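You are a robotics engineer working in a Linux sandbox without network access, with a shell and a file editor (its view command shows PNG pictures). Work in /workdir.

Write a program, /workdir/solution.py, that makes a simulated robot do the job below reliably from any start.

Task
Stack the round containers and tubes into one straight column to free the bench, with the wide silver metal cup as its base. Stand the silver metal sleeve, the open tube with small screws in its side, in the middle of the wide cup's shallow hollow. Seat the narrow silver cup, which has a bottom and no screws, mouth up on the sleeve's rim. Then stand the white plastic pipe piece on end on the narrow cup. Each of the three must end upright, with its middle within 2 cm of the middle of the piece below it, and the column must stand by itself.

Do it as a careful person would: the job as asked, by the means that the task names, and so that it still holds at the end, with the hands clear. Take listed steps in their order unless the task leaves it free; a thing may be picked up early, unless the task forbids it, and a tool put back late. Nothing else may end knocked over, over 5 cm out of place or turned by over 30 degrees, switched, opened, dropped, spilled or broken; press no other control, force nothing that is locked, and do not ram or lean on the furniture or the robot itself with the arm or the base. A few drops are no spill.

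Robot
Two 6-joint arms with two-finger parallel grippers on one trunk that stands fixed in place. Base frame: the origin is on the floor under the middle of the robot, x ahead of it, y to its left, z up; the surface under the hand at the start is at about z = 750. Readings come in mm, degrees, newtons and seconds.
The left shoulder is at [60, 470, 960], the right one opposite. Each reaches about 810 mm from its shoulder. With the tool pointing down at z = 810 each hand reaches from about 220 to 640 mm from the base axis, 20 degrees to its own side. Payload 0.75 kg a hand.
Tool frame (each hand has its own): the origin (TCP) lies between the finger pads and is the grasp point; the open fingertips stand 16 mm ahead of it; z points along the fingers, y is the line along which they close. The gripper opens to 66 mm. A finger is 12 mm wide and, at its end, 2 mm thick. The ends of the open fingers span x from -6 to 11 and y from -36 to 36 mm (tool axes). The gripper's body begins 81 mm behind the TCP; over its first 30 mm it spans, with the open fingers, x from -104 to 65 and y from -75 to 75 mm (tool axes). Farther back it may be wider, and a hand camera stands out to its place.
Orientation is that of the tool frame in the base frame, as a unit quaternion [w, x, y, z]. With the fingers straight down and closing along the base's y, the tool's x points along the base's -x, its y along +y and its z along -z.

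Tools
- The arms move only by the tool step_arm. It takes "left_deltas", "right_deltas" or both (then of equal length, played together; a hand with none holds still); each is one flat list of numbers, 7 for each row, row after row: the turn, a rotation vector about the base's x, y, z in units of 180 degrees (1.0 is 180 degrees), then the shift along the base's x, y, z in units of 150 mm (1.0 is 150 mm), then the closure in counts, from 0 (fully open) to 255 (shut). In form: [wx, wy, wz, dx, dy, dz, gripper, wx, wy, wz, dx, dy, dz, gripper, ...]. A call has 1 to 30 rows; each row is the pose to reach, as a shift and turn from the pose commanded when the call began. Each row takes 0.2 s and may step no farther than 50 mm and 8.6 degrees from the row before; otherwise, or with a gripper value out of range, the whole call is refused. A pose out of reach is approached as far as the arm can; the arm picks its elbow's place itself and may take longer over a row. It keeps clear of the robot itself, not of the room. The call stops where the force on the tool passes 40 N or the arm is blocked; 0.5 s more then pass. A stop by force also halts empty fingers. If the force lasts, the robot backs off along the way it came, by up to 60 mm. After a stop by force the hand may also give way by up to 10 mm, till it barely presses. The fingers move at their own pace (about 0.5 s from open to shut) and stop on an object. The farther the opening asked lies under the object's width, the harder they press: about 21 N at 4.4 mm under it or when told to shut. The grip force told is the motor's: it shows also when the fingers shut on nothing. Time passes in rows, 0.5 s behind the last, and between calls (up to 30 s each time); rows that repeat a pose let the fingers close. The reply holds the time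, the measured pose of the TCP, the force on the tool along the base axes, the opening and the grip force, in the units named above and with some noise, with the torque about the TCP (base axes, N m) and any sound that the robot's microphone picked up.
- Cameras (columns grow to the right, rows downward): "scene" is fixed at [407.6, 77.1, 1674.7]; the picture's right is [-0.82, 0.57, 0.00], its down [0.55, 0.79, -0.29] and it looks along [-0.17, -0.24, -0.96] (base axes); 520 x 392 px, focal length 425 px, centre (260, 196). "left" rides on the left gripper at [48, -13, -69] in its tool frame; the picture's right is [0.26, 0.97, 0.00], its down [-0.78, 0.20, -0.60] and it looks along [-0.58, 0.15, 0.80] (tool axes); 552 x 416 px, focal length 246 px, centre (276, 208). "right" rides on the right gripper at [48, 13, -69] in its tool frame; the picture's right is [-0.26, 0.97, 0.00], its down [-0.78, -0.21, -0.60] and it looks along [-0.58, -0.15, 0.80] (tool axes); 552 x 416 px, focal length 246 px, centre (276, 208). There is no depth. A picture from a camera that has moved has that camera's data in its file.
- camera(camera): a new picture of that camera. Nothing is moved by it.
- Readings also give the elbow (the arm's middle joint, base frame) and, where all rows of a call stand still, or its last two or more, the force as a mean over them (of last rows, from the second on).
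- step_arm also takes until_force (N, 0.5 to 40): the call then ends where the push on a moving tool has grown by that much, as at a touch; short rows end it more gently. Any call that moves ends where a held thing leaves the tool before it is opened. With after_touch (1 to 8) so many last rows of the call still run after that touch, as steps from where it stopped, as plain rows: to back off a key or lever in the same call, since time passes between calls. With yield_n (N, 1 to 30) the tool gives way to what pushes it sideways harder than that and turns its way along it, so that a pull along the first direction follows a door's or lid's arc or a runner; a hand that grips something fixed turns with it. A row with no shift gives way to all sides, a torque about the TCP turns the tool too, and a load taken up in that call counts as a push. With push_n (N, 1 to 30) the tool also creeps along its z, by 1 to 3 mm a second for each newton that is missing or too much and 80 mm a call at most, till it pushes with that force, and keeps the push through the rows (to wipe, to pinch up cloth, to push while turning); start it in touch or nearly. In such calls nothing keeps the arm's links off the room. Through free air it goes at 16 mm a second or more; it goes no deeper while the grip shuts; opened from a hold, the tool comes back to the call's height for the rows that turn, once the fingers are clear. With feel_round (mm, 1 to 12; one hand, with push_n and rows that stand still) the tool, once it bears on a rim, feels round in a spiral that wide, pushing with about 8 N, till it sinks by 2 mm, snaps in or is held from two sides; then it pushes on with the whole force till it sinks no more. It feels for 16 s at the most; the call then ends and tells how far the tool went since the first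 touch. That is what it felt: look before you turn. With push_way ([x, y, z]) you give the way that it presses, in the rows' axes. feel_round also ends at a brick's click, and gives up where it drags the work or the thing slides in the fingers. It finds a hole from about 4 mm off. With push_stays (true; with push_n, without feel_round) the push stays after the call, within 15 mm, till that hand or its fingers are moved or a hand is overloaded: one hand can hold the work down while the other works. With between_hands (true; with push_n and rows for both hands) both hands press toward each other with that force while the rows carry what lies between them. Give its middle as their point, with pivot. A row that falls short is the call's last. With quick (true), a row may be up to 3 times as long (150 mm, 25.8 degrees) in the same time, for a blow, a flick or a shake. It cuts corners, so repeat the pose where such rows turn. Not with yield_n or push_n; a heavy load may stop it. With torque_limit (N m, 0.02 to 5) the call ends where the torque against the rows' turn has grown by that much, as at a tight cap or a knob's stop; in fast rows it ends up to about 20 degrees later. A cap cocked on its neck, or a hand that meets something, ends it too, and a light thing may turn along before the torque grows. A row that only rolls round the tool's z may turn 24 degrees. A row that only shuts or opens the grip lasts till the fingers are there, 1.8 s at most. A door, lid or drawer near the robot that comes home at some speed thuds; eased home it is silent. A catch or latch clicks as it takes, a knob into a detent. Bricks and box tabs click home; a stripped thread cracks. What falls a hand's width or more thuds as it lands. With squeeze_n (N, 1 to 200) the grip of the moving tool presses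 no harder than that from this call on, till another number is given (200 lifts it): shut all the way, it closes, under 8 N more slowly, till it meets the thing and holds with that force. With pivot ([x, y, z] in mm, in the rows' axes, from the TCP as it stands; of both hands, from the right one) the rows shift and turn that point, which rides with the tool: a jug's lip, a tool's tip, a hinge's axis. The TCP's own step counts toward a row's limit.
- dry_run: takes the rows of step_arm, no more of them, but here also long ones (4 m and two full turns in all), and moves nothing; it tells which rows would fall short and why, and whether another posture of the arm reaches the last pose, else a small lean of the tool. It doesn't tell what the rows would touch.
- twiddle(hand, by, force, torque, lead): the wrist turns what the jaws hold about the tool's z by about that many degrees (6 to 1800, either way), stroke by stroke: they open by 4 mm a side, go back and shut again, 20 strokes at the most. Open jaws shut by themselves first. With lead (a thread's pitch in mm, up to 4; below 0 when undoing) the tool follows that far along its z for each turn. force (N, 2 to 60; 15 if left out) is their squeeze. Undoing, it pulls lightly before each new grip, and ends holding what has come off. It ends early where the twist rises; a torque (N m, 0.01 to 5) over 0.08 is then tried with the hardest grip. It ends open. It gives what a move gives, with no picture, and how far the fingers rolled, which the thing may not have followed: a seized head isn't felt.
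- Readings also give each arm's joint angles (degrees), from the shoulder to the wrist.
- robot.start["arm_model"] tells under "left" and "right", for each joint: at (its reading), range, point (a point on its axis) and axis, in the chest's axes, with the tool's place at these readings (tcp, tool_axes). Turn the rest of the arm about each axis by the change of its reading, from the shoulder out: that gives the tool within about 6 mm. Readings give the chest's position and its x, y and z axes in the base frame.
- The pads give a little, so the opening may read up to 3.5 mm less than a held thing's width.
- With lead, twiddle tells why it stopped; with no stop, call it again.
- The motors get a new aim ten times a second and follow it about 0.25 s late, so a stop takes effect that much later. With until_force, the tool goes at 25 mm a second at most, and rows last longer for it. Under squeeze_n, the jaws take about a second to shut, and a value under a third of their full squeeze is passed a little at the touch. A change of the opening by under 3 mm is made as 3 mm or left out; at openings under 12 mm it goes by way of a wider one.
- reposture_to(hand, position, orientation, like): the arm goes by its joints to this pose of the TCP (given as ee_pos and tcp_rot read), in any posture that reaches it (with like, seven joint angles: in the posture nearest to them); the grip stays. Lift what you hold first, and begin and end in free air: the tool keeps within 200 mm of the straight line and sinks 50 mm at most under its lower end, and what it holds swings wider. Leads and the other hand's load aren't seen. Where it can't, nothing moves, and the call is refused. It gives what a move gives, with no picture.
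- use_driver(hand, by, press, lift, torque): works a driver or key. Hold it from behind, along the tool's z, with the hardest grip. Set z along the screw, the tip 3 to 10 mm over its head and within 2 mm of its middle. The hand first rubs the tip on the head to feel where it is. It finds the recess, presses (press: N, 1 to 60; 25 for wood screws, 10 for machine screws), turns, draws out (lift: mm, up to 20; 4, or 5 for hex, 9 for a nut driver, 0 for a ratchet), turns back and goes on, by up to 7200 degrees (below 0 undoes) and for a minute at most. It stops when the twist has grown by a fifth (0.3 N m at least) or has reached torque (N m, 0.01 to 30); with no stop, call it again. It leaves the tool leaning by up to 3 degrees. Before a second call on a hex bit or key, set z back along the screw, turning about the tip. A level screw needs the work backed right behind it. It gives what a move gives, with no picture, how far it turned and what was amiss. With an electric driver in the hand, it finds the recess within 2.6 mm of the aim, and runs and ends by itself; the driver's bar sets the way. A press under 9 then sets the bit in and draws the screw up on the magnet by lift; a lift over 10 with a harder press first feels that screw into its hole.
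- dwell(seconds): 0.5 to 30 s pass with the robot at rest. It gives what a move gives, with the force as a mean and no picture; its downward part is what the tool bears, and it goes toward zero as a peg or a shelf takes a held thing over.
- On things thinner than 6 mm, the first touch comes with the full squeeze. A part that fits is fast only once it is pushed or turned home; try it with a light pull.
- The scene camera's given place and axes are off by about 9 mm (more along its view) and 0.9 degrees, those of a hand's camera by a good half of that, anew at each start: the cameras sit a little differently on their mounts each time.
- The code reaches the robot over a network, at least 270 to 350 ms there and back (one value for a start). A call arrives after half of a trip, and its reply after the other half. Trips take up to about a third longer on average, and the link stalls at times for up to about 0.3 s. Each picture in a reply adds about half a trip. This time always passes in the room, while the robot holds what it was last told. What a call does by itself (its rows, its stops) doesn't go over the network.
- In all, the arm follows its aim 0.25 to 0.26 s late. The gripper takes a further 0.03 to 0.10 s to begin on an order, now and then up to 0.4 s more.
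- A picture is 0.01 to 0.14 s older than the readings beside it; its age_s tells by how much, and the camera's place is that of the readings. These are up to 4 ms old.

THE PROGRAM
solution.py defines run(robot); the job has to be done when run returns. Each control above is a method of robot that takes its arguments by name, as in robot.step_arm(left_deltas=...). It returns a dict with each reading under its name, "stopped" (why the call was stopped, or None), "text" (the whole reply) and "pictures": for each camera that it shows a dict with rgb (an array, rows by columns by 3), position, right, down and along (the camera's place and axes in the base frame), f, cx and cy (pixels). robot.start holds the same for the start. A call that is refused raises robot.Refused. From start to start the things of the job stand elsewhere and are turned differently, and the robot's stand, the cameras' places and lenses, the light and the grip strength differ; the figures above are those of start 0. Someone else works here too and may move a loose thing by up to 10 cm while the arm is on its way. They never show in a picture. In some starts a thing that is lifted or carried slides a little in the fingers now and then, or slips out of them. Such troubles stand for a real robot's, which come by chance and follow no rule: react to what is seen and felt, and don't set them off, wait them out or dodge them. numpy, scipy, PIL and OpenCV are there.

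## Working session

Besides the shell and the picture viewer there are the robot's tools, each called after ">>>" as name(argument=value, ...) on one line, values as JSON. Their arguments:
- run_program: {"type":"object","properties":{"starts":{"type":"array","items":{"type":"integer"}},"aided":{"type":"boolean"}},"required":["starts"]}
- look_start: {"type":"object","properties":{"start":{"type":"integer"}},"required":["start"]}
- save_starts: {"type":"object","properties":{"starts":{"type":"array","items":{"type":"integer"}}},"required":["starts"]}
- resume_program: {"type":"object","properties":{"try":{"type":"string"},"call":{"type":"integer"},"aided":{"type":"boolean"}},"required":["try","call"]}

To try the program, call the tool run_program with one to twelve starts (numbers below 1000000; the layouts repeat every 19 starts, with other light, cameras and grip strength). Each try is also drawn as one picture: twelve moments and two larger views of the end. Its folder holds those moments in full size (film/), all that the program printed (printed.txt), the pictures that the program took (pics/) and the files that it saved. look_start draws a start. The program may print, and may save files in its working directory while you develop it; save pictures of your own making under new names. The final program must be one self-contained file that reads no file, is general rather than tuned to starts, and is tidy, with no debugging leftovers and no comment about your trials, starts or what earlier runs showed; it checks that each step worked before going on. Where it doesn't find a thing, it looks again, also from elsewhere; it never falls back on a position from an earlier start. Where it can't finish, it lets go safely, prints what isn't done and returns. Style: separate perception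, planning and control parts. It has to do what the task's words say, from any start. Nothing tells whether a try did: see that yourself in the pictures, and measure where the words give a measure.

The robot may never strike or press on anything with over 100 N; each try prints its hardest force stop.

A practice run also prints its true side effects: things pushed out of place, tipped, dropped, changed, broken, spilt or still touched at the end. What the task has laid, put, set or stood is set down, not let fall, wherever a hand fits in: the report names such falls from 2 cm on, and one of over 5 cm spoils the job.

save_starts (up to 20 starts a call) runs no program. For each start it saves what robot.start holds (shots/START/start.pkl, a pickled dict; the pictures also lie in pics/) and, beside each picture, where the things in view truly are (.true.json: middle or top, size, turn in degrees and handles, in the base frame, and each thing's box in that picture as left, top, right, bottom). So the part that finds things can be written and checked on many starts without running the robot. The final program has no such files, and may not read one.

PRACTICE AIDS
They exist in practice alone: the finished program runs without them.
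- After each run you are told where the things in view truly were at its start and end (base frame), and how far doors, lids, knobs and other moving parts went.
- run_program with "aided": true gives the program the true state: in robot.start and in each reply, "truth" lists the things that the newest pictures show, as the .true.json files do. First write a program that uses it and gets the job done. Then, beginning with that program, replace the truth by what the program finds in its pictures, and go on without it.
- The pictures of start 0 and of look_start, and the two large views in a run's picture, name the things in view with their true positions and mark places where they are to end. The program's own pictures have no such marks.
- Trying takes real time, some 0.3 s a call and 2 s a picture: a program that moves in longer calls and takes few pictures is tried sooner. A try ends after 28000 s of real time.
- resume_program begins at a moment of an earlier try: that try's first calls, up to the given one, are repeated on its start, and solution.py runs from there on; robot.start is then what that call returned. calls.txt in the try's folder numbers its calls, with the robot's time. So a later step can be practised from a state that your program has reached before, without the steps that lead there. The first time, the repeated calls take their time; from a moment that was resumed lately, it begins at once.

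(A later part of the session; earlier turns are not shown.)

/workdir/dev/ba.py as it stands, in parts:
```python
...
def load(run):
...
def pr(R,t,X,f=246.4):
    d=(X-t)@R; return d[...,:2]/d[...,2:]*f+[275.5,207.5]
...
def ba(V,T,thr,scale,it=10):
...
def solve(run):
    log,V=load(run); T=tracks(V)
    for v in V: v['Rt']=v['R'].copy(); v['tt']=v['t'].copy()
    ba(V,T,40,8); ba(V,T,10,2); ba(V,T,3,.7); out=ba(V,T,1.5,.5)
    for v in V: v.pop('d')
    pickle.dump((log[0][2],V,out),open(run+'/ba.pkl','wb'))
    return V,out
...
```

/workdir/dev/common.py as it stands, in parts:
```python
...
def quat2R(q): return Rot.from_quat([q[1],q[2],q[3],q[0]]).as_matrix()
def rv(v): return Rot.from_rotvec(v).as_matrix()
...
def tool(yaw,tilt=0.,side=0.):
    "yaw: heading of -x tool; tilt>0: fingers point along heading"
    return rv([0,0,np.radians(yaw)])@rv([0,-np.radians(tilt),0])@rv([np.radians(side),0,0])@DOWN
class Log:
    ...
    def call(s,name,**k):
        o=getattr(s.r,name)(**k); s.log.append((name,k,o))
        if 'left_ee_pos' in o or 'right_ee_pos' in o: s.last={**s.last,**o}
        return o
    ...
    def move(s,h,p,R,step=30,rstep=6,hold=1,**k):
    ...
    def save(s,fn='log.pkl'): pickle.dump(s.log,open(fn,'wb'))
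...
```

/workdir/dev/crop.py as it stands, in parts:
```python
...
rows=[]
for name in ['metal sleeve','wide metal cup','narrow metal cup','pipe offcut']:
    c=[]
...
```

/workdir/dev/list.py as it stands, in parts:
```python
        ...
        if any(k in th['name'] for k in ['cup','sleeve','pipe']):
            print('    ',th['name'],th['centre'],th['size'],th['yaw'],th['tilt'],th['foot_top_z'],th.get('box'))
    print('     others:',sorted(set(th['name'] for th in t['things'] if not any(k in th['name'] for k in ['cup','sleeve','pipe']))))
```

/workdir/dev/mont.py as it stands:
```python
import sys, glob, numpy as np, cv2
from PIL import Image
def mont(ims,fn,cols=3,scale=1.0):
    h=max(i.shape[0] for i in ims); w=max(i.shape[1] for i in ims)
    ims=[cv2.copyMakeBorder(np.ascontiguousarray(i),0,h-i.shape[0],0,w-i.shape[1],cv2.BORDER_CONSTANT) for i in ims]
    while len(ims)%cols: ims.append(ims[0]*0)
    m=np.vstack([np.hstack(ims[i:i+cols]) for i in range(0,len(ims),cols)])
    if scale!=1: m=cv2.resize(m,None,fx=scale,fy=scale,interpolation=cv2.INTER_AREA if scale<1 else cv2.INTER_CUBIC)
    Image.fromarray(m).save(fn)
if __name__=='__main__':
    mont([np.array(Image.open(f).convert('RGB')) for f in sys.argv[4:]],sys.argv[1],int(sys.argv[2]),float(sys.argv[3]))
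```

```bash
cd /workdir; cat >> dev/common.py <<'E'
class Kin:
    def __init__(s,start,h):
        m=start['arm_model'][h]; keep=[0,1,3,4,5,6]
        C=np.array(start['chest axes']).T; o=np.array(start['chest position'])
        s.keep=keep; s.q0=np.radians(m['at'])[keep]; s.pt=np.array(m['point'])[keep]+[0,0,960]; s.ax=np.array(m['axis'])[keep]; s.ax/=np.linalg.norm(s.ax,axis=1)[:,None]
        s.p0=np.array(m['tcp'])+[0,0,960]; u,_,vt=np.linalg.svd(np.array(m['tool_axes']).T); s.R0=u@vt
    def fk(s,q,jac=False):
        R=np.eye(3); t=np.zeros(3); A=[];P=[]
        for a,p,d in zip(s.ax,s.pt,q-s.q0):
            A.append(R@a);P.append(R@p+t); r=rv(a*d); t=t+R@(p-r@p); R=R@r
        p=R@s.p0+t
        if jac: A=np.array(A);P=np.array(P); return p,R@s.R0,np.r_[np.cross(A,p-P).T,A.T],A,P
        return p,R@s.R0
    def ik(s,p,R,q):
        q=q.copy(); W=np.array([1,1,1,200,200,200.])
        for _ in range(50):
            p1,R1,J,_,_=s.fk(q,True); e=np.r_[p-p1,Rot.from_matrix(R@R1.T).as_rotvec()]*W
            if abs(e).max()<.01: break
            J=J*W[:,None]; d=np.linalg.solve(J.T@J+np.eye(6)*4,J.T@e); q+=d*min(1,.2/abs(d).max())
        return q
E
cat > dev/jm.py <<'E'
import sys; sys.path.insert(0,'/workdir/dev')
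from common import *
np.set_printoptions(suppress=True,linewidth=200)
log=pickle.load(open(sys.argv[1]+'/log.pkl','rb')); st=log[0][2]
for h in ('left','right'):
    K=Kin(st,h); p=np.array(st[h+'_ee_pos']); R=quat2R(st[h+'_tcp_rot']); qp=K.q0; n_=0
    for n,k,o in log[1:]:
        if n!='step_arm' or h+'_deltas' not in k: continue
        d=np.array(k[h+'_deltas'][-7:]); p=p+d[3:6]*150; R=rv(d[:3]*np.pi)@R
        q=np.radians(o[h+'_joint angles'])[K.keep]; pf,Rf=K.fk(q); qc=K.ik(p,R,q)
        n_+=1
        if n_<int(sys.argv[2]): print(h[0],np.degrees(q).round(0),'dq',np.degrees(q-qp).round(1),'cmd-q',np.degrees(qc-q).round(1),'fk',(pf-o[h+'_ee_pos']).round(1))
        qp=q
E
python3 dev/jm.py runs/003_start8 24
```

```text
l [43. 23. 78.  1. 79. -0.] dq [ -7.3  13.   -3.4   0.7  -9.6 -50.9] cmd-q [ 0.3  0.7 -0.7 -0.8 -0.5  0.4] fk [0.3 0.5 0.2]
l [43. 27. 84.  0. 69. -0.] dq [  0.    3.8   5.2  -0.6 -10.4   0. ] cmd-q [ 0.6  0.9 -0.2 -1.1 -0.4  0.8] fk [ 0.1  0.4 -0.1]
l [45. 27. 96. -5. 50. 24.] dq [  2.    0.1  12.3  -5.2 -18.4  24.5] cmd-q [ 0.4 -1.1 -0.2 -1.  -0.3  1.3] fk [-0.3 -0.2 -0.4]
l [ 42.  25.  96.   7.  50. -25.] dq [ -3.8  -1.7   0.6  11.8  -0.1 -49.5] cmd-q [ 0.4 -1.6 -0.4 -1.2 -0.9  0.8] fk [ 0.2 -0.1  0.5]
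l [44. 26. 92. -1. 55.  0.] dq [ 2.2  0.5 -4.1 -7.9  4.6 25.5] cmd-q [ 0.6  0.8 -0.8 -1.2 -0.2  1.5] fk [ 0.3 -0.3  0.8]
l [ 44.  12. 124.  -3.  11.   3.] dq [  0.3 -14.1  31.4  -1.5 -43.8   2.8] cmd-q [ 0.5 -0.9 -0.  -6.2 -0.8  6.6] fk [-0.5  0.  -0.5]
l [ 44.  -1. 135.  -4.   2.   4.] dq [ -0.5 -13.   11.   -1.2  -9.5   1. ] cmd-q [  0.8  -0.8   0.4 -68.7  -0.3  69.1] fk [-0.1 -0.1  0.2]
l [50. 44. 37.  0. 98.  0.] dq [  6.4  45.2 -97.4   4.2  96.   -3.9] cmd-q [ 0.6  0.2 -0.3 -0.9 -0.2  0.2] fk [-0.1  0.1  0.4]
l [50. 44. 49.  0. 87.  0.] dq [  0.5   0.2  11.5  -0.4 -11.    0.1] cmd-q [ 0.3  0.5 -0.1 -0.8 -0.2  0.2] fk [-0.5 -0.5 -0.1]
l [51. 40. 68. -4. 65. 22.] dq [  0.8  -3.5  19.1  -3.8 -21.6  22.2] cmd-q [ 0.5 -1.8 -0.3 -0.9 -0.   0.8] fk [ 0.4  0.2 -0.2]
l [ 48.  38.  68.   6.  65. -24.] dq [ -2.8  -2.   -0.1  10.    0.4 -46.1] cmd-q [ 0.3 -2.2 -0.3 -1.2 -0.7  0.7] fk [-0.2 -0.3  0.2]
l [50. 39. 63. -1. 71. -0.] dq [ 1.9  0.9 -5.2 -7.5  5.5 23.7] cmd-q [ 0.5  0.6 -1.  -1.  -0.   1. ] fk [-0.  -0.2 -0.2]
l [ 51.  22. 103.  -0.  22.   1.] dq [  0.2 -17.9  40.4   0.8 -48.8   1. ] cmd-q [ 0.3 -1.4 -0.1 -2.8 -0.5  2.9] fk [-0.1 -0.2  0.7]
l [ 50.   9. 115.   1.  11.  -1.] dq [ -0.4 -12.6  12.2   1.2 -11.5  -1.9] cmd-q [ 0.4 -1.4  0.3 -7.3 -0.6  7.8] fk [-0.4 -0.4 -0.3]
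l [59. 45. 40.  0. 75.  0.] dq [  8.6  35.7 -75.2  -0.7  64.4   1.4] cmd-q [ 0.5  0.5 -1.3 -1.   0.3  0.3] fk [-0.1  0.  -0.5]
l [59. 46. 49.  0. 65.  0.] dq [ 0.2  1.8  8.7  0.  -9.7 -0.2] cmd-q [ 0.4  0.9 -0.8 -1.   0.2  0.3] fk [ 0.1 -0.3  0.5]
l [ 63.  46.  66. -16.  45.  32.] dq [  3.5  -0.5  16.8 -15.8 -20.   31.5] cmd-q [ 0.4 -1.5 -1.4 -0.9  1.   0.8] fk [0.6 0.2 0.2]
l [ 55.  43.  64.  18.  48. -33.] dq [ -7.4  -2.6  -1.7  33.5   2.5 -64.4] cmd-q [ 0.3 -1.2 -0.6 -1.1 -0.9  0.9] fk [-0.3  0.2  0.1]
l [59. 44. 62. -1. 49.  0.] dq [  4.    0.4  -1.9 -18.8   1.3  32.8] cmd-q [ 0.4  0.7 -1.3 -1.3  0.   1.4] fk [-0.3 -0.3  0.8]
l [59. 35. 84. -0. 28.  0.] dq [  0.   -8.9  21.7   0.8 -20.8   0.1] cmd-q [ 0.4 -1.9 -0.3 -2.1 -0.2  2.3] fk [ 0.4  0.2 -0.1]
l [59. 22. 99. -0. 15.  0.] dq [  0.1 -13.3  14.9   0.2 -13.3   0.2] cmd-q [ 0.2 -1.7  0.  -4.4 -0.6  4.3] fk [-0.2 -0.   0.1]
l [69. 40. 44. -0. 94. -0.] dq [ 10.1  18.5 -54.7  -0.1  79.1  -0.8] cmd-q [ 0.5  0.4 -0.8 -0.6  0.2  0.3] fk [-0.  -0.1 -0.6]
l [70. 42. 54.  0. 83. -0.] dq [  0.3   2.1  10.2   0.4 -10.7   0.3] cmd-q [ 0.5  0.6 -0.2 -0.8 -0.1  0.5] fk [ 0.   0.4 -0.1]
r [ 20. -29. 113.   0.  96.  20.] dq [-31.6 -43.4  36.    0.4   6.6 -31.4] cmd-q [ 0.3 -0.5  1.2 -0.4 -0.4  0.2] fk [ 0.1 -0.1  0. ]
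r [55. 48. 34.  0. 79. -0.] dq [ 35.3  76.7 -78.3   0.  -17.2 -20.2] cmd-q [ 0.6  0.1 -0.1 -1.  -0.4  0.2] fk [ 0.4 -0.2 -0.3]
r [56. 48. 48.  0. 66. -0.] dq [  0.5   0.3  13.1  -0.4 -12.5   0. ] cmd-q [ 0.4 -1.2 -0.5 -1.  -0.1  0.5] fk [-0.2 -0.1 -0.5]
r [ 52.  43.  65.  17.  47. -33.] dq [ -3.7  -4.7  17.1  17.2 -19.5 -32.6] cmd-q [ 0.2 -2.3 -0.  -1.5 -0.9  1.3] fk [-0.1 -0.3 -0.5]
r [ 60.  41.  64. -18.  48.  33.] dq [  7.6  -1.9  -1.1 -35.7   1.6  65.6] cmd-q [ 0.4  0.3 -1.7 -0.7  1.1  0.8] fk [ 0.2 -0.3 -0.5]
r [56. 44. 62.  0. 50.  0.] dq [ -3.8   2.2  -2.   18.9   1.2 -32.5] cmd-q [ 0.2  1.1 -1.9 -1.1  0.9  0.7] fk [-0.   0.   0.1]
r [56. 34. 82.  0. 32. -1.] dq [ -0.2  -9.3  20.3   0.  -18.   -1. ] cmd-q [ 0.2 -1.9  0.  -2.1 -0.9  2. ] fk [ 0.3 -0.3 -0.4]
r [56. 20. 98.  0. 16. -0.] dq [ -0.1 -13.8  15.8  -0.3 -15.2   0.3] cmd-q [ 0.3 -1.5 -0.1 -4.3 -0.5  4.6] fk [ 0.1  0.  -0.2]
r [52. 32. 58.  0. 88.  0.] dq [ -3.7  11.8 -39.8  -0.1  71.4   0.5] cmd-q [ 0.1  0.6 -0.4 -0.9 -0.2  0.4] fk [-0.   0.3  0.4]
r [52. 36. 66.  0. 78.  0.] dq [ -0.1   3.5   8.6   0.  -10.4   0. ] cmd-q [ 0.1  0.9 -0.6 -0.9 -0.1  0.4] fk [-0.1  0.2 -0.5]
r [ 50.  35.  81.   4.  58. -24.] dq [ -1.5  -1.   14.2   4.2 -19.4 -23.8] cmd-q [ 0.2 -1.9  0.5 -1.  -1.3  0.9] fk [0.3 0.1 0.2]
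r [54. 32. 81. -6. 58. 25.] dq [  3.3  -2.3   0.8 -10.6  -0.4  48.3] cmd-q [ 0.5 -1.3 -1.4 -1.1  0.7  1.1] fk [-0.1  0.1 -0.1]
r [52. 33. 76.  1. 63. -0.] dq [ -1.8   0.7  -4.9   7.4   5.5 -24.8] cmd-q [ 0.1  0.8 -0.8 -1.1 -0.1  0.8] fk [-0.3  0.4  0.4]
r [ 52.  18. 112.   0.  17.   0.] dq [ -0.2 -15.6  35.8  -0.9 -46.2   0.2] cmd-q [ 0.4 -1.1 -0.  -4.1 -1.   4.1] fk [0.1 0.3 0.3]
r [ 52.   5. 124.  -1.   5.   0.] dq [  0.  -12.8  11.9  -0.9 -11.6   0.4] cmd-q [  0.7  -0.9   0.1 -14.7  -0.6  15.2] fk [0.4 0.1 0.3]
r [66. 22. 76.  0. 81.  0.] dq [ 14.6  16.8 -48.2   0.9  75.3  -0.4] cmd-q [ 0.6  0.8 -0.7 -0.8  0.1  0.6] fk [ 0.2 -0.1  0. ]
r [66. 26. 82.  0. 72.  0.] dq [ 0.2  4.4  6.2  0.  -9.2  0. ] cmd-q [ 0.5  1.1 -0.4 -0.9 -0.1  0.6] fk [ 0.1 -0.   0.1]
r [ 65.  26.  95.   4.  53. -24.] dq [ -1.3   0.   12.5   4.2 -18.7 -24.1] cmd-q [ 0.3 -1.6  0.3 -1.2 -1.3  1.2] fk [ 0.   0.2 -0.3]
r [68. 24. 95. -7. 53. 26.] dq [  3.4  -2.2   0.6 -11.2  -0.2  50. ] cmd-q [ 0.4 -1.  -1.3 -0.8  0.5  1. ] fk [0.1 0.  0.4]
r [66. 25. 91.  1. 57. -1.] dq [ -2.2   0.9  -4.2   8.    4.8 -26.5] cmd-q [ 0.1  0.8 -0.7 -0.9 -0.2  0.8] fk [ 0.4 -0.  -0.3]
r [ 66.  10. 123.   2.  14.  -2.] dq [ -0.1 -15.   31.8   0.6 -43.3  -1.4] cmd-q [ 0.3 -0.7  0.1 -5.4 -1.   5.9] fk [-0.2  0.1 -0.4]
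r [ 66.  -4. 134.  -0.   4.   0.] dq [ -0.1 -13.3  11.1  -2.   -9.6   2.4] cmd-q [  0.7  -0.3   0.1 -21.6  -0.9  22. ] fk [-0.1  0.1  0.2]
r [51. 18. 92. -0. 48.  1.] dq [-14.9  21.3 -41.5   0.1  43.9   0.5] cmd-q [ 0.2  1.  -0.9 -1.5 -0.1  1.3] fk [0.  0.2 0.5]
```

```bash
cd /workdir; cat > dev/prof.py <<'E'
import sys; sys.path.insert(0,'/workdir/dev')
from ba import *
from mont import mont
from scipy.ndimage import map_coordinates, gaussian_filter
from scipy.optimize import minimize
np.set_printoptions(suppress=True,linewidth=200)
run=sys.argv[1]
st,V,(X,ci,pi,uv,r)=pickle.load(open(run+'/ba.pkl','rb'))
T={t['name']:t for t in st['truth']}
for v in V:
    g=(v['g'].astype(float)/255); v['gx']=gaussian_filter(g,0.6,order=(0,1)); v['gy']=gaussian_filter(g,0.6,order=(1,0))
th=np.linspace(0,2*np.pi,120,endpoint=False)
def circ(c,n,r,dz=0):
    R=rv([n[0],n[1],0]); return c+np.c_[r*np.cos(th),r*np.sin(th),dz+0*th]@R.T
def samp(v,P):
    u=pr(v['Rt'],v['tt'],P); t=np.roll(u,-1,0)-np.roll(u,1,0); n=np.c_[t[:,1],-t[:,0]]; n/=np.linalg.norm(n,axis=1)[:,None]
    if ((u-u.mean(0))*n).sum()<0: n=-n
    return u,n
def edge(v,u,n):
    co=[u[...,1],u[...,0]]
    return map_coordinates(v['gx'],co,order=3 ,prefilter=False)*n[...,0]+map_coordinates(v['gy'],co,order=3,prefilter=False)*n[...,1]
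names=['narrow metal cup','pipe offcut','metal sleeve','wide metal cup']
views={n:list(range(2+7*i,9+7*i)) for i,n in enumerate(names)}
views['pipe offcut']+=list(range(30,37)); views['metal sleeve']+=list(range(37,44)); views['wide metal cup']=list(range(44,51))+[23,24,25,26,27]
views['metal sleeve']=list(range(16,23))+list(range(37,44))
print(len(V),[v['cam'][0] for v in V])
R0={'narrow metal cup':24,'pipe offcut':21.5,'metal sleeve':22,'wide metal cup':38}
out={}
m=(abs(X[:,2]-750)<25)&(X[:,0]<560)&(abs(X[:,1]+50)<300); Q=X[m]
w=np.ones(len(Q))
for s in (10,5,2,1,1,.5,.5):
    co=np.linalg.lstsq(np.c_[Q[:,:2]-[380,-50],np.ones(len(Q))]*w[:,None],Q[:,2]*w,rcond=None)[0]; e=np.c_[Q[:,:2]-[380,-50],np.ones(len(Q))]@co-Q[:,2]; w=1/(1+(e/s)**2)
print('plane',co,np.median(abs(e)),len(Q)); nrm=np.array([co[1],-co[0]])
for name,vs in views.items():
    c=np.array(T[name]['centre']); c[2]=T[name]['foot_top_z'][1]+co[2]-750+co[:2]@(c[:2]-[380,-50])
    def sc(p):
        s=0
        for i in vs:
            u,n=samp(V[i],circ(p[:3],nrm,p[3])); s+=np.clip(edge(V[i],u,n),-.05,.05).mean()
        return -s+10*max(0,abs(p[3]-R0[name])-3)
    best=sorted((sc(np.r_[c+[a,b,0],R0[name]]),a,b,0) for a in np.arange(-12,13,1.5) for b in np.arange(-12,13,1.5))
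    res=min((minimize(sc,np.r_[c+b[1:],R0[name]],method='Nelder-Mead',options=dict(initial_simplex=np.r_[c+b[1:],R0[name]]+np.r_[np.zeros((1,4)),np.eye(4)],xatol=.01)) for b in best[:3]),key=lambda r:r.fun)
    print(name,res.x.round(2),res.fun,c); out[name]=res.x
A=np.array([out[n][:3] for n in views]); B=np.array([[*T[n]['centre'][:2],T[n]['foot_top_z'][1]] for n in views])
for i in range(4):
    for j in range(i): print(i,j,np.linalg.norm(A[i]-A[j]),np.linalg.norm(B[i]-B[j]))
print('heights',[(a[2]-co[2]-co[:2]@(a[:2]-[380,-50])).round(2) for a in A])
ims=[]
for (name,vs) in views.items():
    p=out[name]; rr=np.arange(int(p[3])-4,int(p[3])+10,.125); zz=np.arange(3,-22,-.125); H=np.zeros((len(zz),len(rr)))
    for i in vs:
        P=p[:3]+np.stack([rr[None,:,None]*np.cos(th)+0*zz[:,None,None],rr[None,:,None]*np.sin(th)+0*zz[:,None,None],zz[:,None,None]+0*rr[None,:,None]*th],-1)[:,:,::2]@rv([*nrm,0]).T
        u=pr(V[i]['Rt'],V[i]['tt'],P); t=np.roll(u,-1,2)-np.roll(u,1,2); n=np.stack([t[...,1],-t[...,0]],-1); n/=np.linalg.norm(n,axis=-1,keepdims=True)
        H+=np.sqrt(abs(edge(V[i],u,n))).mean(-1)
    im=cv2.applyColorMap(cv2.resize(((H-H.min())/np.ptp(H)*255).astype(np.uint8),None,fx=3,fy=3),cv2.COLORMAP_INFERNO)[...,::-1].copy()
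    for k,r_ in enumerate(rr):
        if r_%2==0: cv2.putText(im,str(int(r_)),(k*3-8,14),0,.4,(255,255,255)); im[18:26,k*3+1]=255
    for k,z in enumerate(zz):
        if z%2==0: cv2.putText(im,str(int(z)),(0,k*3+5),0,.4,(255,255,255))
    ims.append(im)
mont(ims,'dev/m.png',4)
pickle.dump((out,nrm,co),open(run+'/rims.pkl','wb'))
E
time python3 dev/prof.py runs/003_start8
```

```text
51 ['r', 'l', 'l', 'l', 'l', 'l', 'l', 'l', 'l', 'l', 'l', 'l', 'l', 'l', 'l', 'l', 'l', 'l', 'l', 'l', 'l', 'l', 'l', 'l', 'l', 'l', 'l', 'l', 'l', 'l', 'r', 'r', 'r', 'r', 'r', 'r', 'r', 'r', 'r', 'r', 'r', 'r', 'r', 'r', 'r', 'r', 'r', 'r', 'r', 'r', 'r']
plane [  0.01645485   0.01692109 745.48495884] 0.4161835875866018 677
narrow metal cup [400.16 139.55 800.79  26.61] -0.32036832747005084 [399.         146.         801.11413429]
pipe offcut [408.87  37.24 822.77  22.24] -0.5717176627564002 [413.          46.         822.65239344]
metal sleeve [371.97 -72.76 807.04  23.31] -0.6648759585420743 [381.         -64.         807.26451846]
wide metal cup [238.91 -42.6  810.34  39.8 ] -0.5076215918943702 [249.         -40.         809.49858398]
1 0 105.00377406791708 103.56157588603989
2 0 214.2685813110643 211.0071088849852
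2 1 117.09317849616446 115.29527310345381
3 0 243.45470277884334 239.35747324869553
3 1 188.1878169316304 185.39956850003725
3 2 136.4660511792896 134.22369388450014
heights [np.float64(51.77), np.float64(75.33), np.float64(62.07), np.float64(67.05)]
real	0m14.162s
user	0m13.640s
sys	0m0.663s
```

View /workdir/dev/m.png

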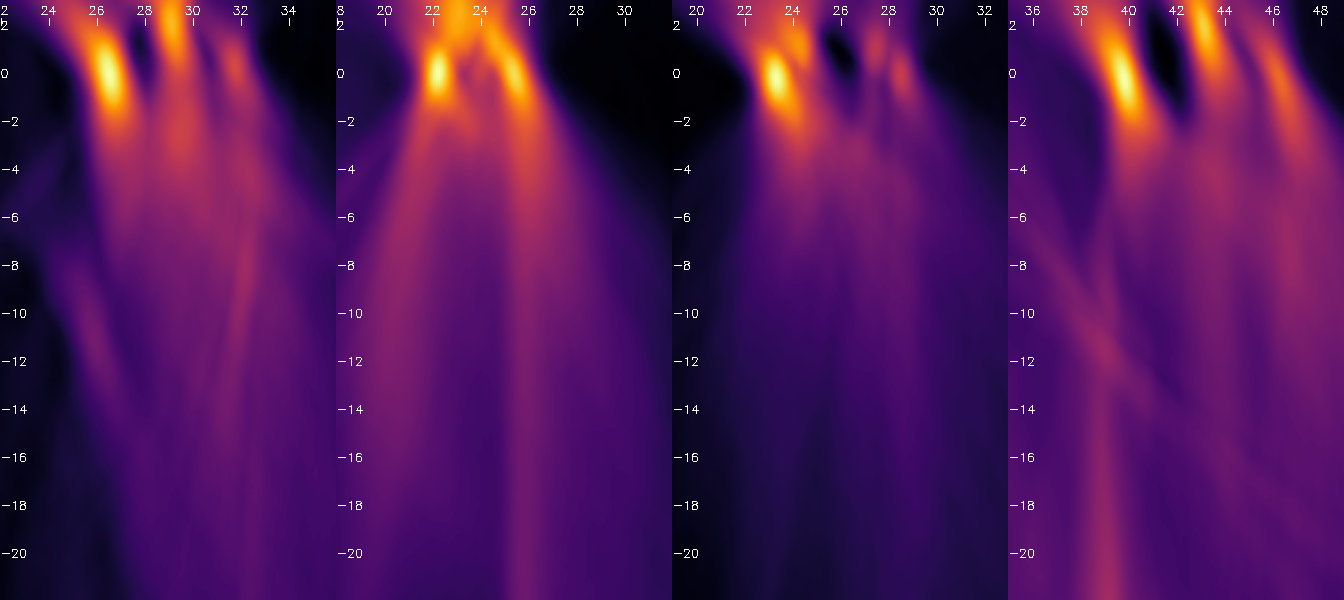

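```bash
cd /workdir; cat > dev/em.py <<'E'
import sys; sys.path.insert(0,'/workdir/dev')
from ba import *
np.set_printoptions(suppress=True,linewidth=200,precision=2)
run=sys.argv[1]
st,V,_=pickle.load(open(run+'/ba.pkl','rb')); out,nrm,co=pickle.load(open(run+'/rims.pkl','rb'))
T={t['name']:t for t in st['truth']}
A=np.array([out[n][:3] for n in out]); B=np.array([[*T[n]['centre'][:2],T[n]['foot_top_z'][1]] for n in out])
R1=rv([*nrm,0]).T; A1=A@R1.T
a=(A1-A1.mean(0))[:,:2]@[1,1j]; b=(B-B.mean(0))[:,:2]@[1,1j]; z=(a.conj()@b)/(a.conj()@a); s=abs(z); G=rv([0,0,np.angle(z)])@R1
t=B.mean(0)-s*G@A.mean(0); print(s,s*A@G.T+t-B)
for v in V: v['Rw']=G@v['Rt']; v['tw']=s*G@v['tt']+t
pickle.dump((st,V),open(run+'/true.pkl','wb'))
for h in ('left','right'):
    K=Kin(st,h); W=[v for v in V if v['cam']==h]
    for v in W:
        v['q']=np.radians(v['rd'][h+'_joint angles'])[K.keep]; v['p']=np.array(v['rd'][h+'_ee_pos']); v['T']=quat2R(v['rd'][h+'_tcp_rot'])
    Rc=Rot.from_matrix([v['T'].T@v['R'] for v in W]).mean().as_matrix(); tc=np.mean([v['T'].T@(v['t']-v['p']) for v in W],0); print(h,tc,Rc.T.round(4).tolist(),np.std([v['T'].T@(v['t']-v['p']) for v in W],0))
    for v in W[::2]: print(np.degrees(v['q']).round(0),(v['tw']-v['t']),np.degrees(Rot.from_matrix(v['Rw']@v['R'].T).as_rotvec()))
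    def res(x,sag):
        o=[]
        for v in W:
            p,R,J,Ax,P=K.fk(v['q'],True)
            # gravity torque proxy
            ms=[(1,(P[1]+P[2])/2,.8),(2,(P[2]+P[4])/2,.9),(4,P[4]+R[:,2]*80,.9)]
            tau=np.array([sum(Ax[j]@np.cross(c-P[j],[0,0,-9.8e-3*m]) for k,c,m in ms if k>=j or (k==4 and j==5)) for j in range(6)])
            dq=np.radians(x[:6]+(x[12:18]*tau if sag else 0)); p2,R2=K.fk(v['q']+dq)
            Rt=R2@R.T@v['T']; pt=v['p']+p2-p
            o.append(np.r_[pt+Rt@(tc+x[6:9])-v['tw'],3*np.degrees(Rot.from_matrix(Rt@rv(np.radians(x[9:12]))@Rc@v['Rw'].T).as_rotvec())])
        return np.array(o)
    for sag in (0,1):
        r=least_squares(lambda x:np.r_[res(x,sag).ravel(),x/[3,3,3,3,3,3,3,3,3,.5,.5,.5,2,2,2,2,2,2]*.5],np.zeros(18),loss='soft_l1')
        print('sag',sag,r.x,'rms',np.sqrt((res(r.x,sag)**2).mean(0))/[1,1,1,3,3,3])
    print(res(r.x,1)[::2]/[1,1,1,3,3,3])
E
python3 dev/em.py runs/003_start8
```

```text
0.9843947745091168 [[ 0.25 -0.05 -0.34]
 [-0.29  0.12 -0.15]
 [ 0.08  0.05 -0.2 ]
 [-0.04 -0.12  0.7 ]]
left [ 47.5  -12.4  -69.08] [[0.2545, 0.9671, -0.0004], [-0.7757, 0.2039, -0.5973], [-0.5775, 0.1523, 0.802]] [0.2 0.2 0.2]
[51. 10. 82.  0. 89. 50.] [3.32 6.33 3.48] [-1.72  3.14  3.25]
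[43. 27. 84.  0. 69. -0.] [4.38 3.58 1.74] [-2.18  2.89  4.43]
[ 42.  25.  96.   7.  50. -25.] [4.14 2.08 1.52] [-2.23  3.02  4.96]
[ 44.  12. 124.  -3.  11.   3.] [7.41 4.98 2.15] [-2.31  3.02  5.48]
[50. 44. 37.  0. 98.  0.] [6.16 5.68 1.97] [-1.95  3.26  2.58]
[51. 40. 68. -4. 65. 22.] [6.51 5.57 2.81] [-1.94  3.23  4.35]
[50. 39. 63. -1. 71. -0.] [5.61 4.48 2.1 ] [-2.06  3.36  3.93]
[ 50.   9. 115.   1.  11.  -1.] [7.99 5.1  3.04] [-2.48  3.8   4.64]
[59. 46. 49.  0. 65.  0.] [6.86 4.32 2.44] [-1.77  3.93  3.41]
[ 55.  43.  64.  18.  48. -33.] [6.69 2.64 3.66] [-1.86  4.26  3.71]
[59. 35. 84. -0. 28.  0.] [8.42 4.01 2.81] [-1.72  3.99  4.66]
[69. 40. 44. -0. 94. -0.] [5.62 4.08 1.56] [-0.82  3.61  2.75]
[71. 39. 72. -4. 62. 23.] [6.45 3.27 1.61] [-0.7   3.38  4.51]
[70. 38. 66. -1. 68. -0.] [5.46 2.83 1.42] [-0.83  3.64  4.06]
[ 70.   8. 118.  -1.   8.   1.] [8.28 3.16 2.91] [-1.01  4.23  4.76]
sag 0 [-1.45 -0.25  0.08  3.57  1.06  1.68 -2.27  4.26  1.2   0.16 -0.31 -0.12  0.    0.    0.    0.    0.    0.  ] rms [0.78 0.68 0.57 0.07 0.09 0.06]
sag 1 [-1.47 -0.56 -0.36  3.58  1.02  1.66 -2.36  4.09  1.73  0.15 -0.27 -0.12  0.    0.02  0.14  0.02  0.1   0.01] rms [0.78 0.63 0.41 0.08 0.12 0.06]
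[[-1.39 -0.17 -0.24 -0.04 -0.21  0.07]
 [-1.04 -0.14  0.64 -0.1   0.04  0.03]
 [-0.91 -0.15  0.25  0.06 -0.09 -0.08]
 [-0.76 -0.19  0.12  0.   -0.25 -0.07]
 [-0.13 -0.13 -0.04  0.06 -0.03  0.03]
 [-0.52 -0.07  0.01  0.04 -0.09  0.02]
 [-0.34  0.18 -0.21  0.04 -0.04  0.02]
 [-0.66  0.32 -0.39  0.11 -0.16  0.06]
 [ 0.57 -0.23  0.3   0.18  0.12 -0.05]
 [ 0.22 -0.24 -0.43  0.14  0.08 -0.06]
 [-0.06  0.22 -0.26 -0.04 -0.05 -0.06]
 [ 1.29 -1.08  0.55  0.04  0.16  0.07]
 [ 0.74 -0.21  0.8  -0.07  0.16 -0.03]
 [ 0.61 -0.68  0.51 -0.02  0.1   0.12]
 [ 0.48 -0.74 -0.64 -0.04 -0.12  0.02]]
right [ 51.04  12.9  -67.61] [[-0.2568, 0.9665, 0.001], [-0.7751, -0.2053, -0.5975], [-0.5773, -0.1542, 0.8019]] [0.21 0.3  0.33]
[52. 15. 77.  0. 90. 51.] [15.49 -5.   -1.84] [-2.32 -1.03  2.32]
[56. 48. 48.  0. 66. -0.] [12.23 10.84  2.23] [-2.05 -1.78  2.35]
[ 60.  41.  64. -18.  48.  33.] [13.97  6.66  6.03] [-2.33 -1.97  2.15]
[56. 34. 82.  0. 32. -1.] [11.3  11.97  4.86] [-2.06 -1.82  3.03]
[52. 32. 58.  0. 88.  0.] [13.62  8.67 -1.6 ] [-2.02 -1.41  2.28]
[ 50.  35.  81.   4.  58. -24.] [10.96 14.44 -0.62] [-1.76 -1.26  3.38]
[52. 33. 76.  1. 63. -0.] [13.91  9.87 -0.54] [-2.   -1.36  3.08]
[ 52.   5. 124.  -1.   5.   0.] [11.55 11.3   7.55] [-2.18 -1.53  3.26]
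[66. 26. 82.  0. 72.  0.] [12.81 11.58 -0.8 ] [-1.39 -1.62  3.07]
[68. 24. 95. -7. 53. 26.] [15.31  7.99  1.15] [-1.55 -1.69  3.26]
[ 66.  10. 123.   2.  14.  -2.] [10.19 13.77  4.74] [-1.4  -1.78  3.59]
sag 0 [  0.74   0.47  -1.04  -2.28   1.31  -1.51 -15.31  -4.9    3.6   -0.12  -0.07   0.01   0.     0.     0.     0.     0.     0.  ] rms [0.48 0.54 0.55 0.13 0.13 0.08]
sag 1 [  0.76   0.67  -0.55  -2.28   1.38  -1.5  -15.18  -5.06   3.2   -0.12  -0.11   0.01  -0.    -0.01  -0.15  -0.12  -0.15   0.  ] rms [0.46 0.52 0.45 0.13 0.13 0.08]
[[-0.65 -0.   -0.51  0.35 -0.3  -0.05]
 [-0.13 -0.41  0.18  0.02 -0.03  0.05]
 [-0.17 -0.67  0.12  0.13 -0.1   0.08]
 [ 0.02 -0.25  0.2   0.06 -0.09  0.05]
 [-0.37 -0.07  0.03  0.15  0.07 -0.04]
 [-0.02 -0.02  0.15 -0.06  0.2  -0.12]
 [ 0.31 -0.33  0.09  0.06  0.09 -0.03]
 [ 0.36 -0.59  0.72 -0.04 -0.2   0.02]
 [-0.53  1.   -0.7  -0.06  0.04 -0.17]
 [-0.24  0.62 -1.   -0.17 -0.09 -0.1 ]
 [ 0.16  0.01  0.38 -0.19 -0.14  0.03]]
```

```bash
cd /workdir; cat dev/common.py > solution.py; cat >> solution.py <<'E'
def run(robot):
    L=Log(robot)
    try:
        for h,sg in (('right',-1),('left',1)):
            L.move(h,[330,-400,930] if h=='right' else [330,30,960],tool(-sg*30,-15),hold=2)
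            for g in (0,40,80,120,160,200,255,0):
                L.grip[h]=g
                o=L.call('step_arm',**{h+'_deltas':[0,0,0,0,0,0,g]*4}); print(h,g,o[h+'_grip_width'],o[h+'_gripper_force'])
                L.call('camera',camera=h)
        L.move('left',[330,100,960],tool(-50,30),hold=2)
        L.move('right',[300,-170,960],tool(80,40),hold=2)
        L.call('camera',camera='right');L.call('camera',camera='left')
    finally:
        L.save()
E
```

```text
(no output)
```

>>> run_program(starts=[2,8], aided=true)

```text
start 2: the program ran to its end; ended at 50 s after 38 calls; force stops 0; side effects: none; picture: runs/004_start2/film.png
truly, at the start (base frame, mm): metal sleeve middle [331.0, -159.0, 781.0], turned -176.0 degrees; wide metal cup middle [471.0, 69.0, 783.0], turned 176.0 degrees; narrow metal cup middle [414.0, 185.0, 776.0], turned -89.0 degrees; pipe offcut middle [321.0, 46.0, 787.0], turned 24.0 degrees; front set screw middle [328.0, -124.0, 790.0], turned to 0.0 degrees (shut 0.0, open 360.0); trimmed brush middle [586.0, -134.0, 869.0], turned 21.0 degrees; trimmed brush middle [585.0, -135.0, 835.0], turned -16.0 degrees; trimmed brush middle [586.0, -137.0, 801.0], turned -53.0 degrees; rough brush middle [596.0, -319.0, 911.0], turned 60.0 degrees; rough brush middle [594.0, -320.0, 865.0], turned 10.0 degrees; trimmed brush middle [585.0, -138.0, 767.0], turned -90.0 degrees; rough brush middle [592.0, -321.0, 819.0], turned -40.0 degrees; rough brush middle [589.0, -322.0, 773.0], turned -90.0 degrees
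truly, at the end (base frame, mm): metal sleeve middle [331.0, -159.0, 781.0], turned -176.0 degrees; wide metal cup middle [471.0, 69.0, 783.0], turned 176.0 degrees; narrow metal cup middle [414.0, 185.0, 776.0], turned -89.0 degrees; pipe offcut middle [321.0, 46.0, 787.0], turned 24.0 degrees; front set screw middle [328.0, -124.0, 790.0], turned to 0.0 degrees (shut 0.0, open 360.0); trimmed brush middle [586.0, -134.0, 869.0], turned 21.0 degrees; trimmed brush middle [585.0, -135.0, 835.0], turned -16.0 degrees; trimmed brush middle [586.0, -137.0, 801.0], turned -53.0 degrees; rough brush middle [596.0, -319.0, 911.0], turned 60.0 degrees; rough brush middle [594.0, -320.0, 865.0], turned 10.0 degrees; trimmed brush middle [585.0, -138.0, 767.0], turned -90.0 degrees; rough brush middle [592.0, -321.0, 819.0], turned -40.0 degrees; rough brush middle [589.0, -322.0, 773.0], turned -90.0 degrees; small spanner middle [649.0, 318.0, 752.0], turned -89.0 degrees; clamp screw middle [722.0, -287.0, 1052.0], turned to 180.0 degrees (shut 0.0, open 180.0); foam box lid middle [764.0, 137.0, 851.0], turned -92.0 degrees
truly, parts that move: front set screw turns from 0 (shut) to 360 (open) degrees: 0 at the start, 0 to 0 on the way, 0 at the end; rear set screw turns from 0 (shut) to 360 (open) degrees: 0 at the start, 0 to 0 on the way, 0 at the end; clamp screw turns from 0 (shut) to 180 (open) degrees: 180 at the start, 180 to 180 on the way, 180 at the end
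right err [ 0.  -0.7  4.6] [ 0.7  1.  -0.6] F [11.8, 4.6, 2.4] None [] 3.1
right 0 66.0 0.1
right 40 55.9 0.0
right 80 45.0 0.1
right 120 34.9 0.0
right 160 25.1 0.0
right 200 13.9 0.0
right 255 0.0 26.1
right 0 66.0 0.0
left err [-0.6  2.   1.4] [-0.2  0.1  0.5] F [-17.4, 26.0, -7.1] None [] 24.1
left 0 66.0 0.0
left 40 55.9 0.0
left 80 45.0 0.0
left 120 34.9 0.1
left 160 25.1 0.0
left 200 13.9 0.1
left 255 0.0 25.8
left 0 65.7 0.1
left err [-1.2 -1.2 -7.2] [ 1.1  1.2 -0.2] F [9.0, -14.8, -1.0] None [] 45.5
right err [3.8 1.6 1.6] [ 0.6 -0.1 -0.1] F [1.9, -0.5, 6.4] None [] 49.3

start 8: the program ran to its end; ended at 52 s after 38 calls; force stops 0; side effects: none; picture: runs/004_start8/film.png
truly, at the start (base frame, mm): metal sleeve middle [381.0, -64.0, 781.0], turned -132.0 degrees; wide metal cup middle [249.0, -40.0, 783.0], turned -129.0 degrees; narrow metal cup middle [399.0, 146.0, 776.0], turned 24.0 degrees; pipe offcut middle [413.0, 46.0, 787.0], turned 44.0 degrees; rear set screw middle [407.0, -88.0, 790.0], turned to 0.0 degrees (shut 0.0, open 360.0); front set screw middle [355.0, -41.0, 790.0], turned to 0.0 degrees (shut 0.0, open 360.0); trimmed brush middle [536.0, -134.0, 869.0], turned 21.0 degrees; trimmed brush middle [535.0, -135.0, 835.0], turned -16.0 degrees; rough brush middle [546.0, -319.0, 911.0], turned 60.0 degrees; trimmed brush middle [536.0, -137.0, 801.0], turned -53.0 degrees; rough brush middle [544.0, -320.0, 865.0], turned 10.0 degrees; trimmed brush middle [535.0, -138.0, 767.0], turned -90.0 degrees; rough brush middle [542.0, -321.0, 819.0], turned -40.0 degrees; rough brush middle [539.0, -322.0, 773.0], turned -90.0 degrees; packing strip middle [649.0, -71.0, 758.0], turned -90.0 degrees; small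 spanner middle [600.0, 318.0, 752.0], turned -89.0 degrees
truly, at the end (base frame, mm): metal sleeve middle [381.0, -64.0, 781.0], turned -132.0 degrees; wide metal cup middle [249.0, -40.0, 783.0], turned -129.0 degrees; narrow metal cup middle [399.0, 146.0, 776.0], turned 24.0 degrees; pipe offcut middle [413.0, 46.0, 787.0], turned 44.0 degrees; front set screw middle [355.0, -41.0, 790.0], turned to 0.0 degrees (shut 0.0, open 360.0); rear set screw middle [407.0, -88.0, 790.0], turned to 0.0 degrees (shut 0.0, open 360.0); trimmed brush middle [536.0, -134.0, 869.0], turned 21.0 degrees; trimmed brush middle [535.0, -135.0, 835.0], turned -16.0 degrees; trimmed brush middle [536.0, -137.0, 801.0], turned -53.0 degrees; rough brush middle [546.0, -319.0, 911.0], turned 60.0 degrees; rough brush middle [544.0, -320.0, 865.0], turned 10.0 degrees; trimmed brush middle [535.0, -138.0, 767.0], turned -90.0 degrees; rough brush middle [542.0, -321.0, 819.0], turned -40.0 degrees; rough brush middle [539.0, -322.0, 773.0], turned -90.0 degrees; small spanner middle [600.0, 318.0, 752.0], turned -89.0 degrees; foam box lid middle [714.0, 137.0, 851.0], turned -92.0 degrees
truly, parts that move: rear set screw turns from 0 (shut) to 360 (open) degrees: 0 at the start, 0 to 0 on the way, 0 at the end; front set screw turns from 0 (shut) to 360 (open) degrees: 0 at the start, 0 to 0 on the way, 0 at the end
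right err [-1.8  1.1  1. ] [ 0.6  1.5 -0.3] F [12.6, 5.3, 0.6] None [] 3.1
right 0 66.0 0.1
right 40 55.9 0.0
right 80 45.1 0.0
right 120 35.0 0.0
right 160 25.0 0.0
right 200 13.9 0.1
right 255 0.0 19.0
right 0 66.0 0.1
left err [0.4 2.1 0.3] [-0.2  0.2  0.8] F [-20.0, 29.2, -8.7] None [] 24.5
left 0 66.0 0.1
left 40 55.9 0.1
left 80 45.1 0.0
left 120 35.0 0.1
left 160 25.0 0.0
left 200 13.9 0.1
left 255 0.0 18.6
left 0 65.6 0.1
left err [-1.1 -0.8 -9. ] [ 1.   1.3 -0.4] F [10.0, -15.8, -0.2] None [] 46.5
right err [ 2.  -0.9  5.8] [ 0.9 -0.7 -0.7] F [2.3, -0.8, 7.9] None [] 50.5
```

```bash
cd /workdir; python3 - <<'E'
import sys; sys.path.insert(0,'dev')
from mont import *
from common import *
log=pickle.load(open('runs/004_start2/log.pkl','rb'))
P=[list(o['pictures'].values())[0]['rgb'] for n,k,o in log if n=='camera']
g=lambda p:np.clip(255*(p/255.)**0.6,0,255).astype(np.uint8)
mont([g(P[i]) for i in (0,3,6,8,16,17)],'dev/m.png')
np.set_printoptions(suppress=True,precision=2,linewidth=200)
for s in range(19):
    d=pickle.load(open(f'shots/{s}/start.pkl','rb')); o=[]
    for h in ('left','right'):
        T=quat2R(d[h+'_tcp_rot']); p=d['pictures'][h]
        o+=[T.T@(p['position']-d[h+'_ee_pos']),T.T@p['along']*100,T.T@p['right']*100]
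    print(s,*o)
E
```

```text
0 [ 47.31 -12.85 -68.92] [-57.69  15.43  80.21] [25.56 96.68 -0.2 ] [ 47.83  11.28 -68.39] [-57.61 -15.28  80.29] [-25.6   96.67   0.03]
1 [ 47.82 -13.01 -69.25] [-57.56  15.31  80.32] [25.61 96.66 -0.06] [ 48.93  13.3  -69.25] [-57.68 -15.17  80.27] [-25.61  96.66  -0.13]
2 [ 48.11 -13.25 -68.72] [-57.79  15.28  80.16] [25.56 96.68 -0.01] [ 49.22  13.38 -68.79] [-57.75 -15.33  80.18] [-25.58  96.67   0.06]
3 [ 48.33 -12.54 -68.92] [-57.7   15.45  80.2 ] [25.62 96.66 -0.19] [ 47.75  14.01 -68.96] [-57.68 -15.31  80.24] [-25.59  96.68   0.05]
4 [ 47.85 -13.31 -68.96] [-57.73  15.46  80.18] [25.75 96.63 -0.1 ] [ 49.31  12.21 -68.93] [-57.86 -15.02  80.16] [-25.31  96.74  -0.15]
5 [ 47.4  -12.66 -69.08] [-57.64  15.34  80.26] [25.53 96.68 -0.14] [ 47.03  11.58 -69.1 ] [-57.48 -15.41  80.36] [-25.8   96.62   0.07]
6 [ 47.71 -11.77 -68.96] [-57.67  15.04  80.29] [25.39 96.73  0.12] [ 46.61  13.01 -68.76] [-57.75 -15.5   80.14] [-25.73  96.63   0.13]
7 [ 48.33 -13.14 -69.22] [-57.59  15.51  80.27] [25.69 96.64 -0.25] [ 48.85  12.95 -69.02] [-57.82 -15.1   80.18] [-25.61  96.66  -0.27]
8 [ 47.19 -12.64 -69.22] [-57.66  15.25  80.27] [25.48 96.69 -0.07] [ 50.6   12.36 -67.4 ] [-57.77 -15.38  80.16] [-25.69  96.64   0.03]
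9 [ 47.13 -12.47 -68.78] [-57.69  15.31  80.24] [25.55 96.68 -0.08] [ 46.95  11.65 -68.92] [-57.56 -15.32  80.32] [-25.58  96.67   0.1 ]
10 [ 48.01 -12.21 -69.04] [-57.86  15.35  80.1 ] [25.48 96.7  -0.12] [ 46.72  13.59 -68.72] [-57.83 -15.19  80.16] [-25.6   96.66  -0.15]
11 [ 47.83 -13.34 -68.93] [-57.61  15.39  80.27] [25.69 96.64 -0.09] [ 49.17  12.98 -69.19] [-57.61 -15.29  80.29] [-25.58  96.67   0.06]
12 [ 48.23 -12.14 -69.02] [-57.78  15.13  80.19] [25.51 96.69  0.12] [ 46.79  14.1  -68.96] [-57.77 -15.51  80.13] [-25.77  96.62   0.12]
13 [ 44.09 -11.82 -64.78] [-57.6   15.21  80.31] [25.55 96.68  0.02] [ 48.13  11.68 -68.99] [-57.7  -15.43  80.19] [-25.69  96.65   0.11]
14 [ 47.93 -12.21 -68.84] [-57.62  15.29  80.29] [25.77 96.62  0.1 ] [ 46.45  12.99 -69.01] [-57.64 -15.35  80.25] [-25.42  96.71   0.24]
15 [ 48.49 -13.01 -68.74] [-57.76  15.31  80.19] [25.68 96.64  0.03] [ 48.99  13.65 -68.92] [-57.68 -15.45  80.2 ] [-25.6   96.66   0.21]
16 [ 48.25 -12.79 -68.99] [-57.87  15.27  80.11] [25.52 96.69  0.01] [ 48.05  14.11 -68.96] [-57.92 -15.36  80.06] [-25.63  96.66  -0.  ]
17 [ 47.62 -12.45 -69.22] [-57.68  15.51  80.2 ] [25.7  96.65 -0.19] [ 46.65  13.01 -68.86] [-57.7  -15.12  80.27] [-25.45  96.7   -0.1 ]
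18 [ 47.62 -13.38 -68.7 ] [-57.64  15.32  80.26] [25.6  96.67 -0.07] [ 49.53  12.01 -69.03] [-57.69 -15.27  80.25] [-25.58  96.67   0.01]
```

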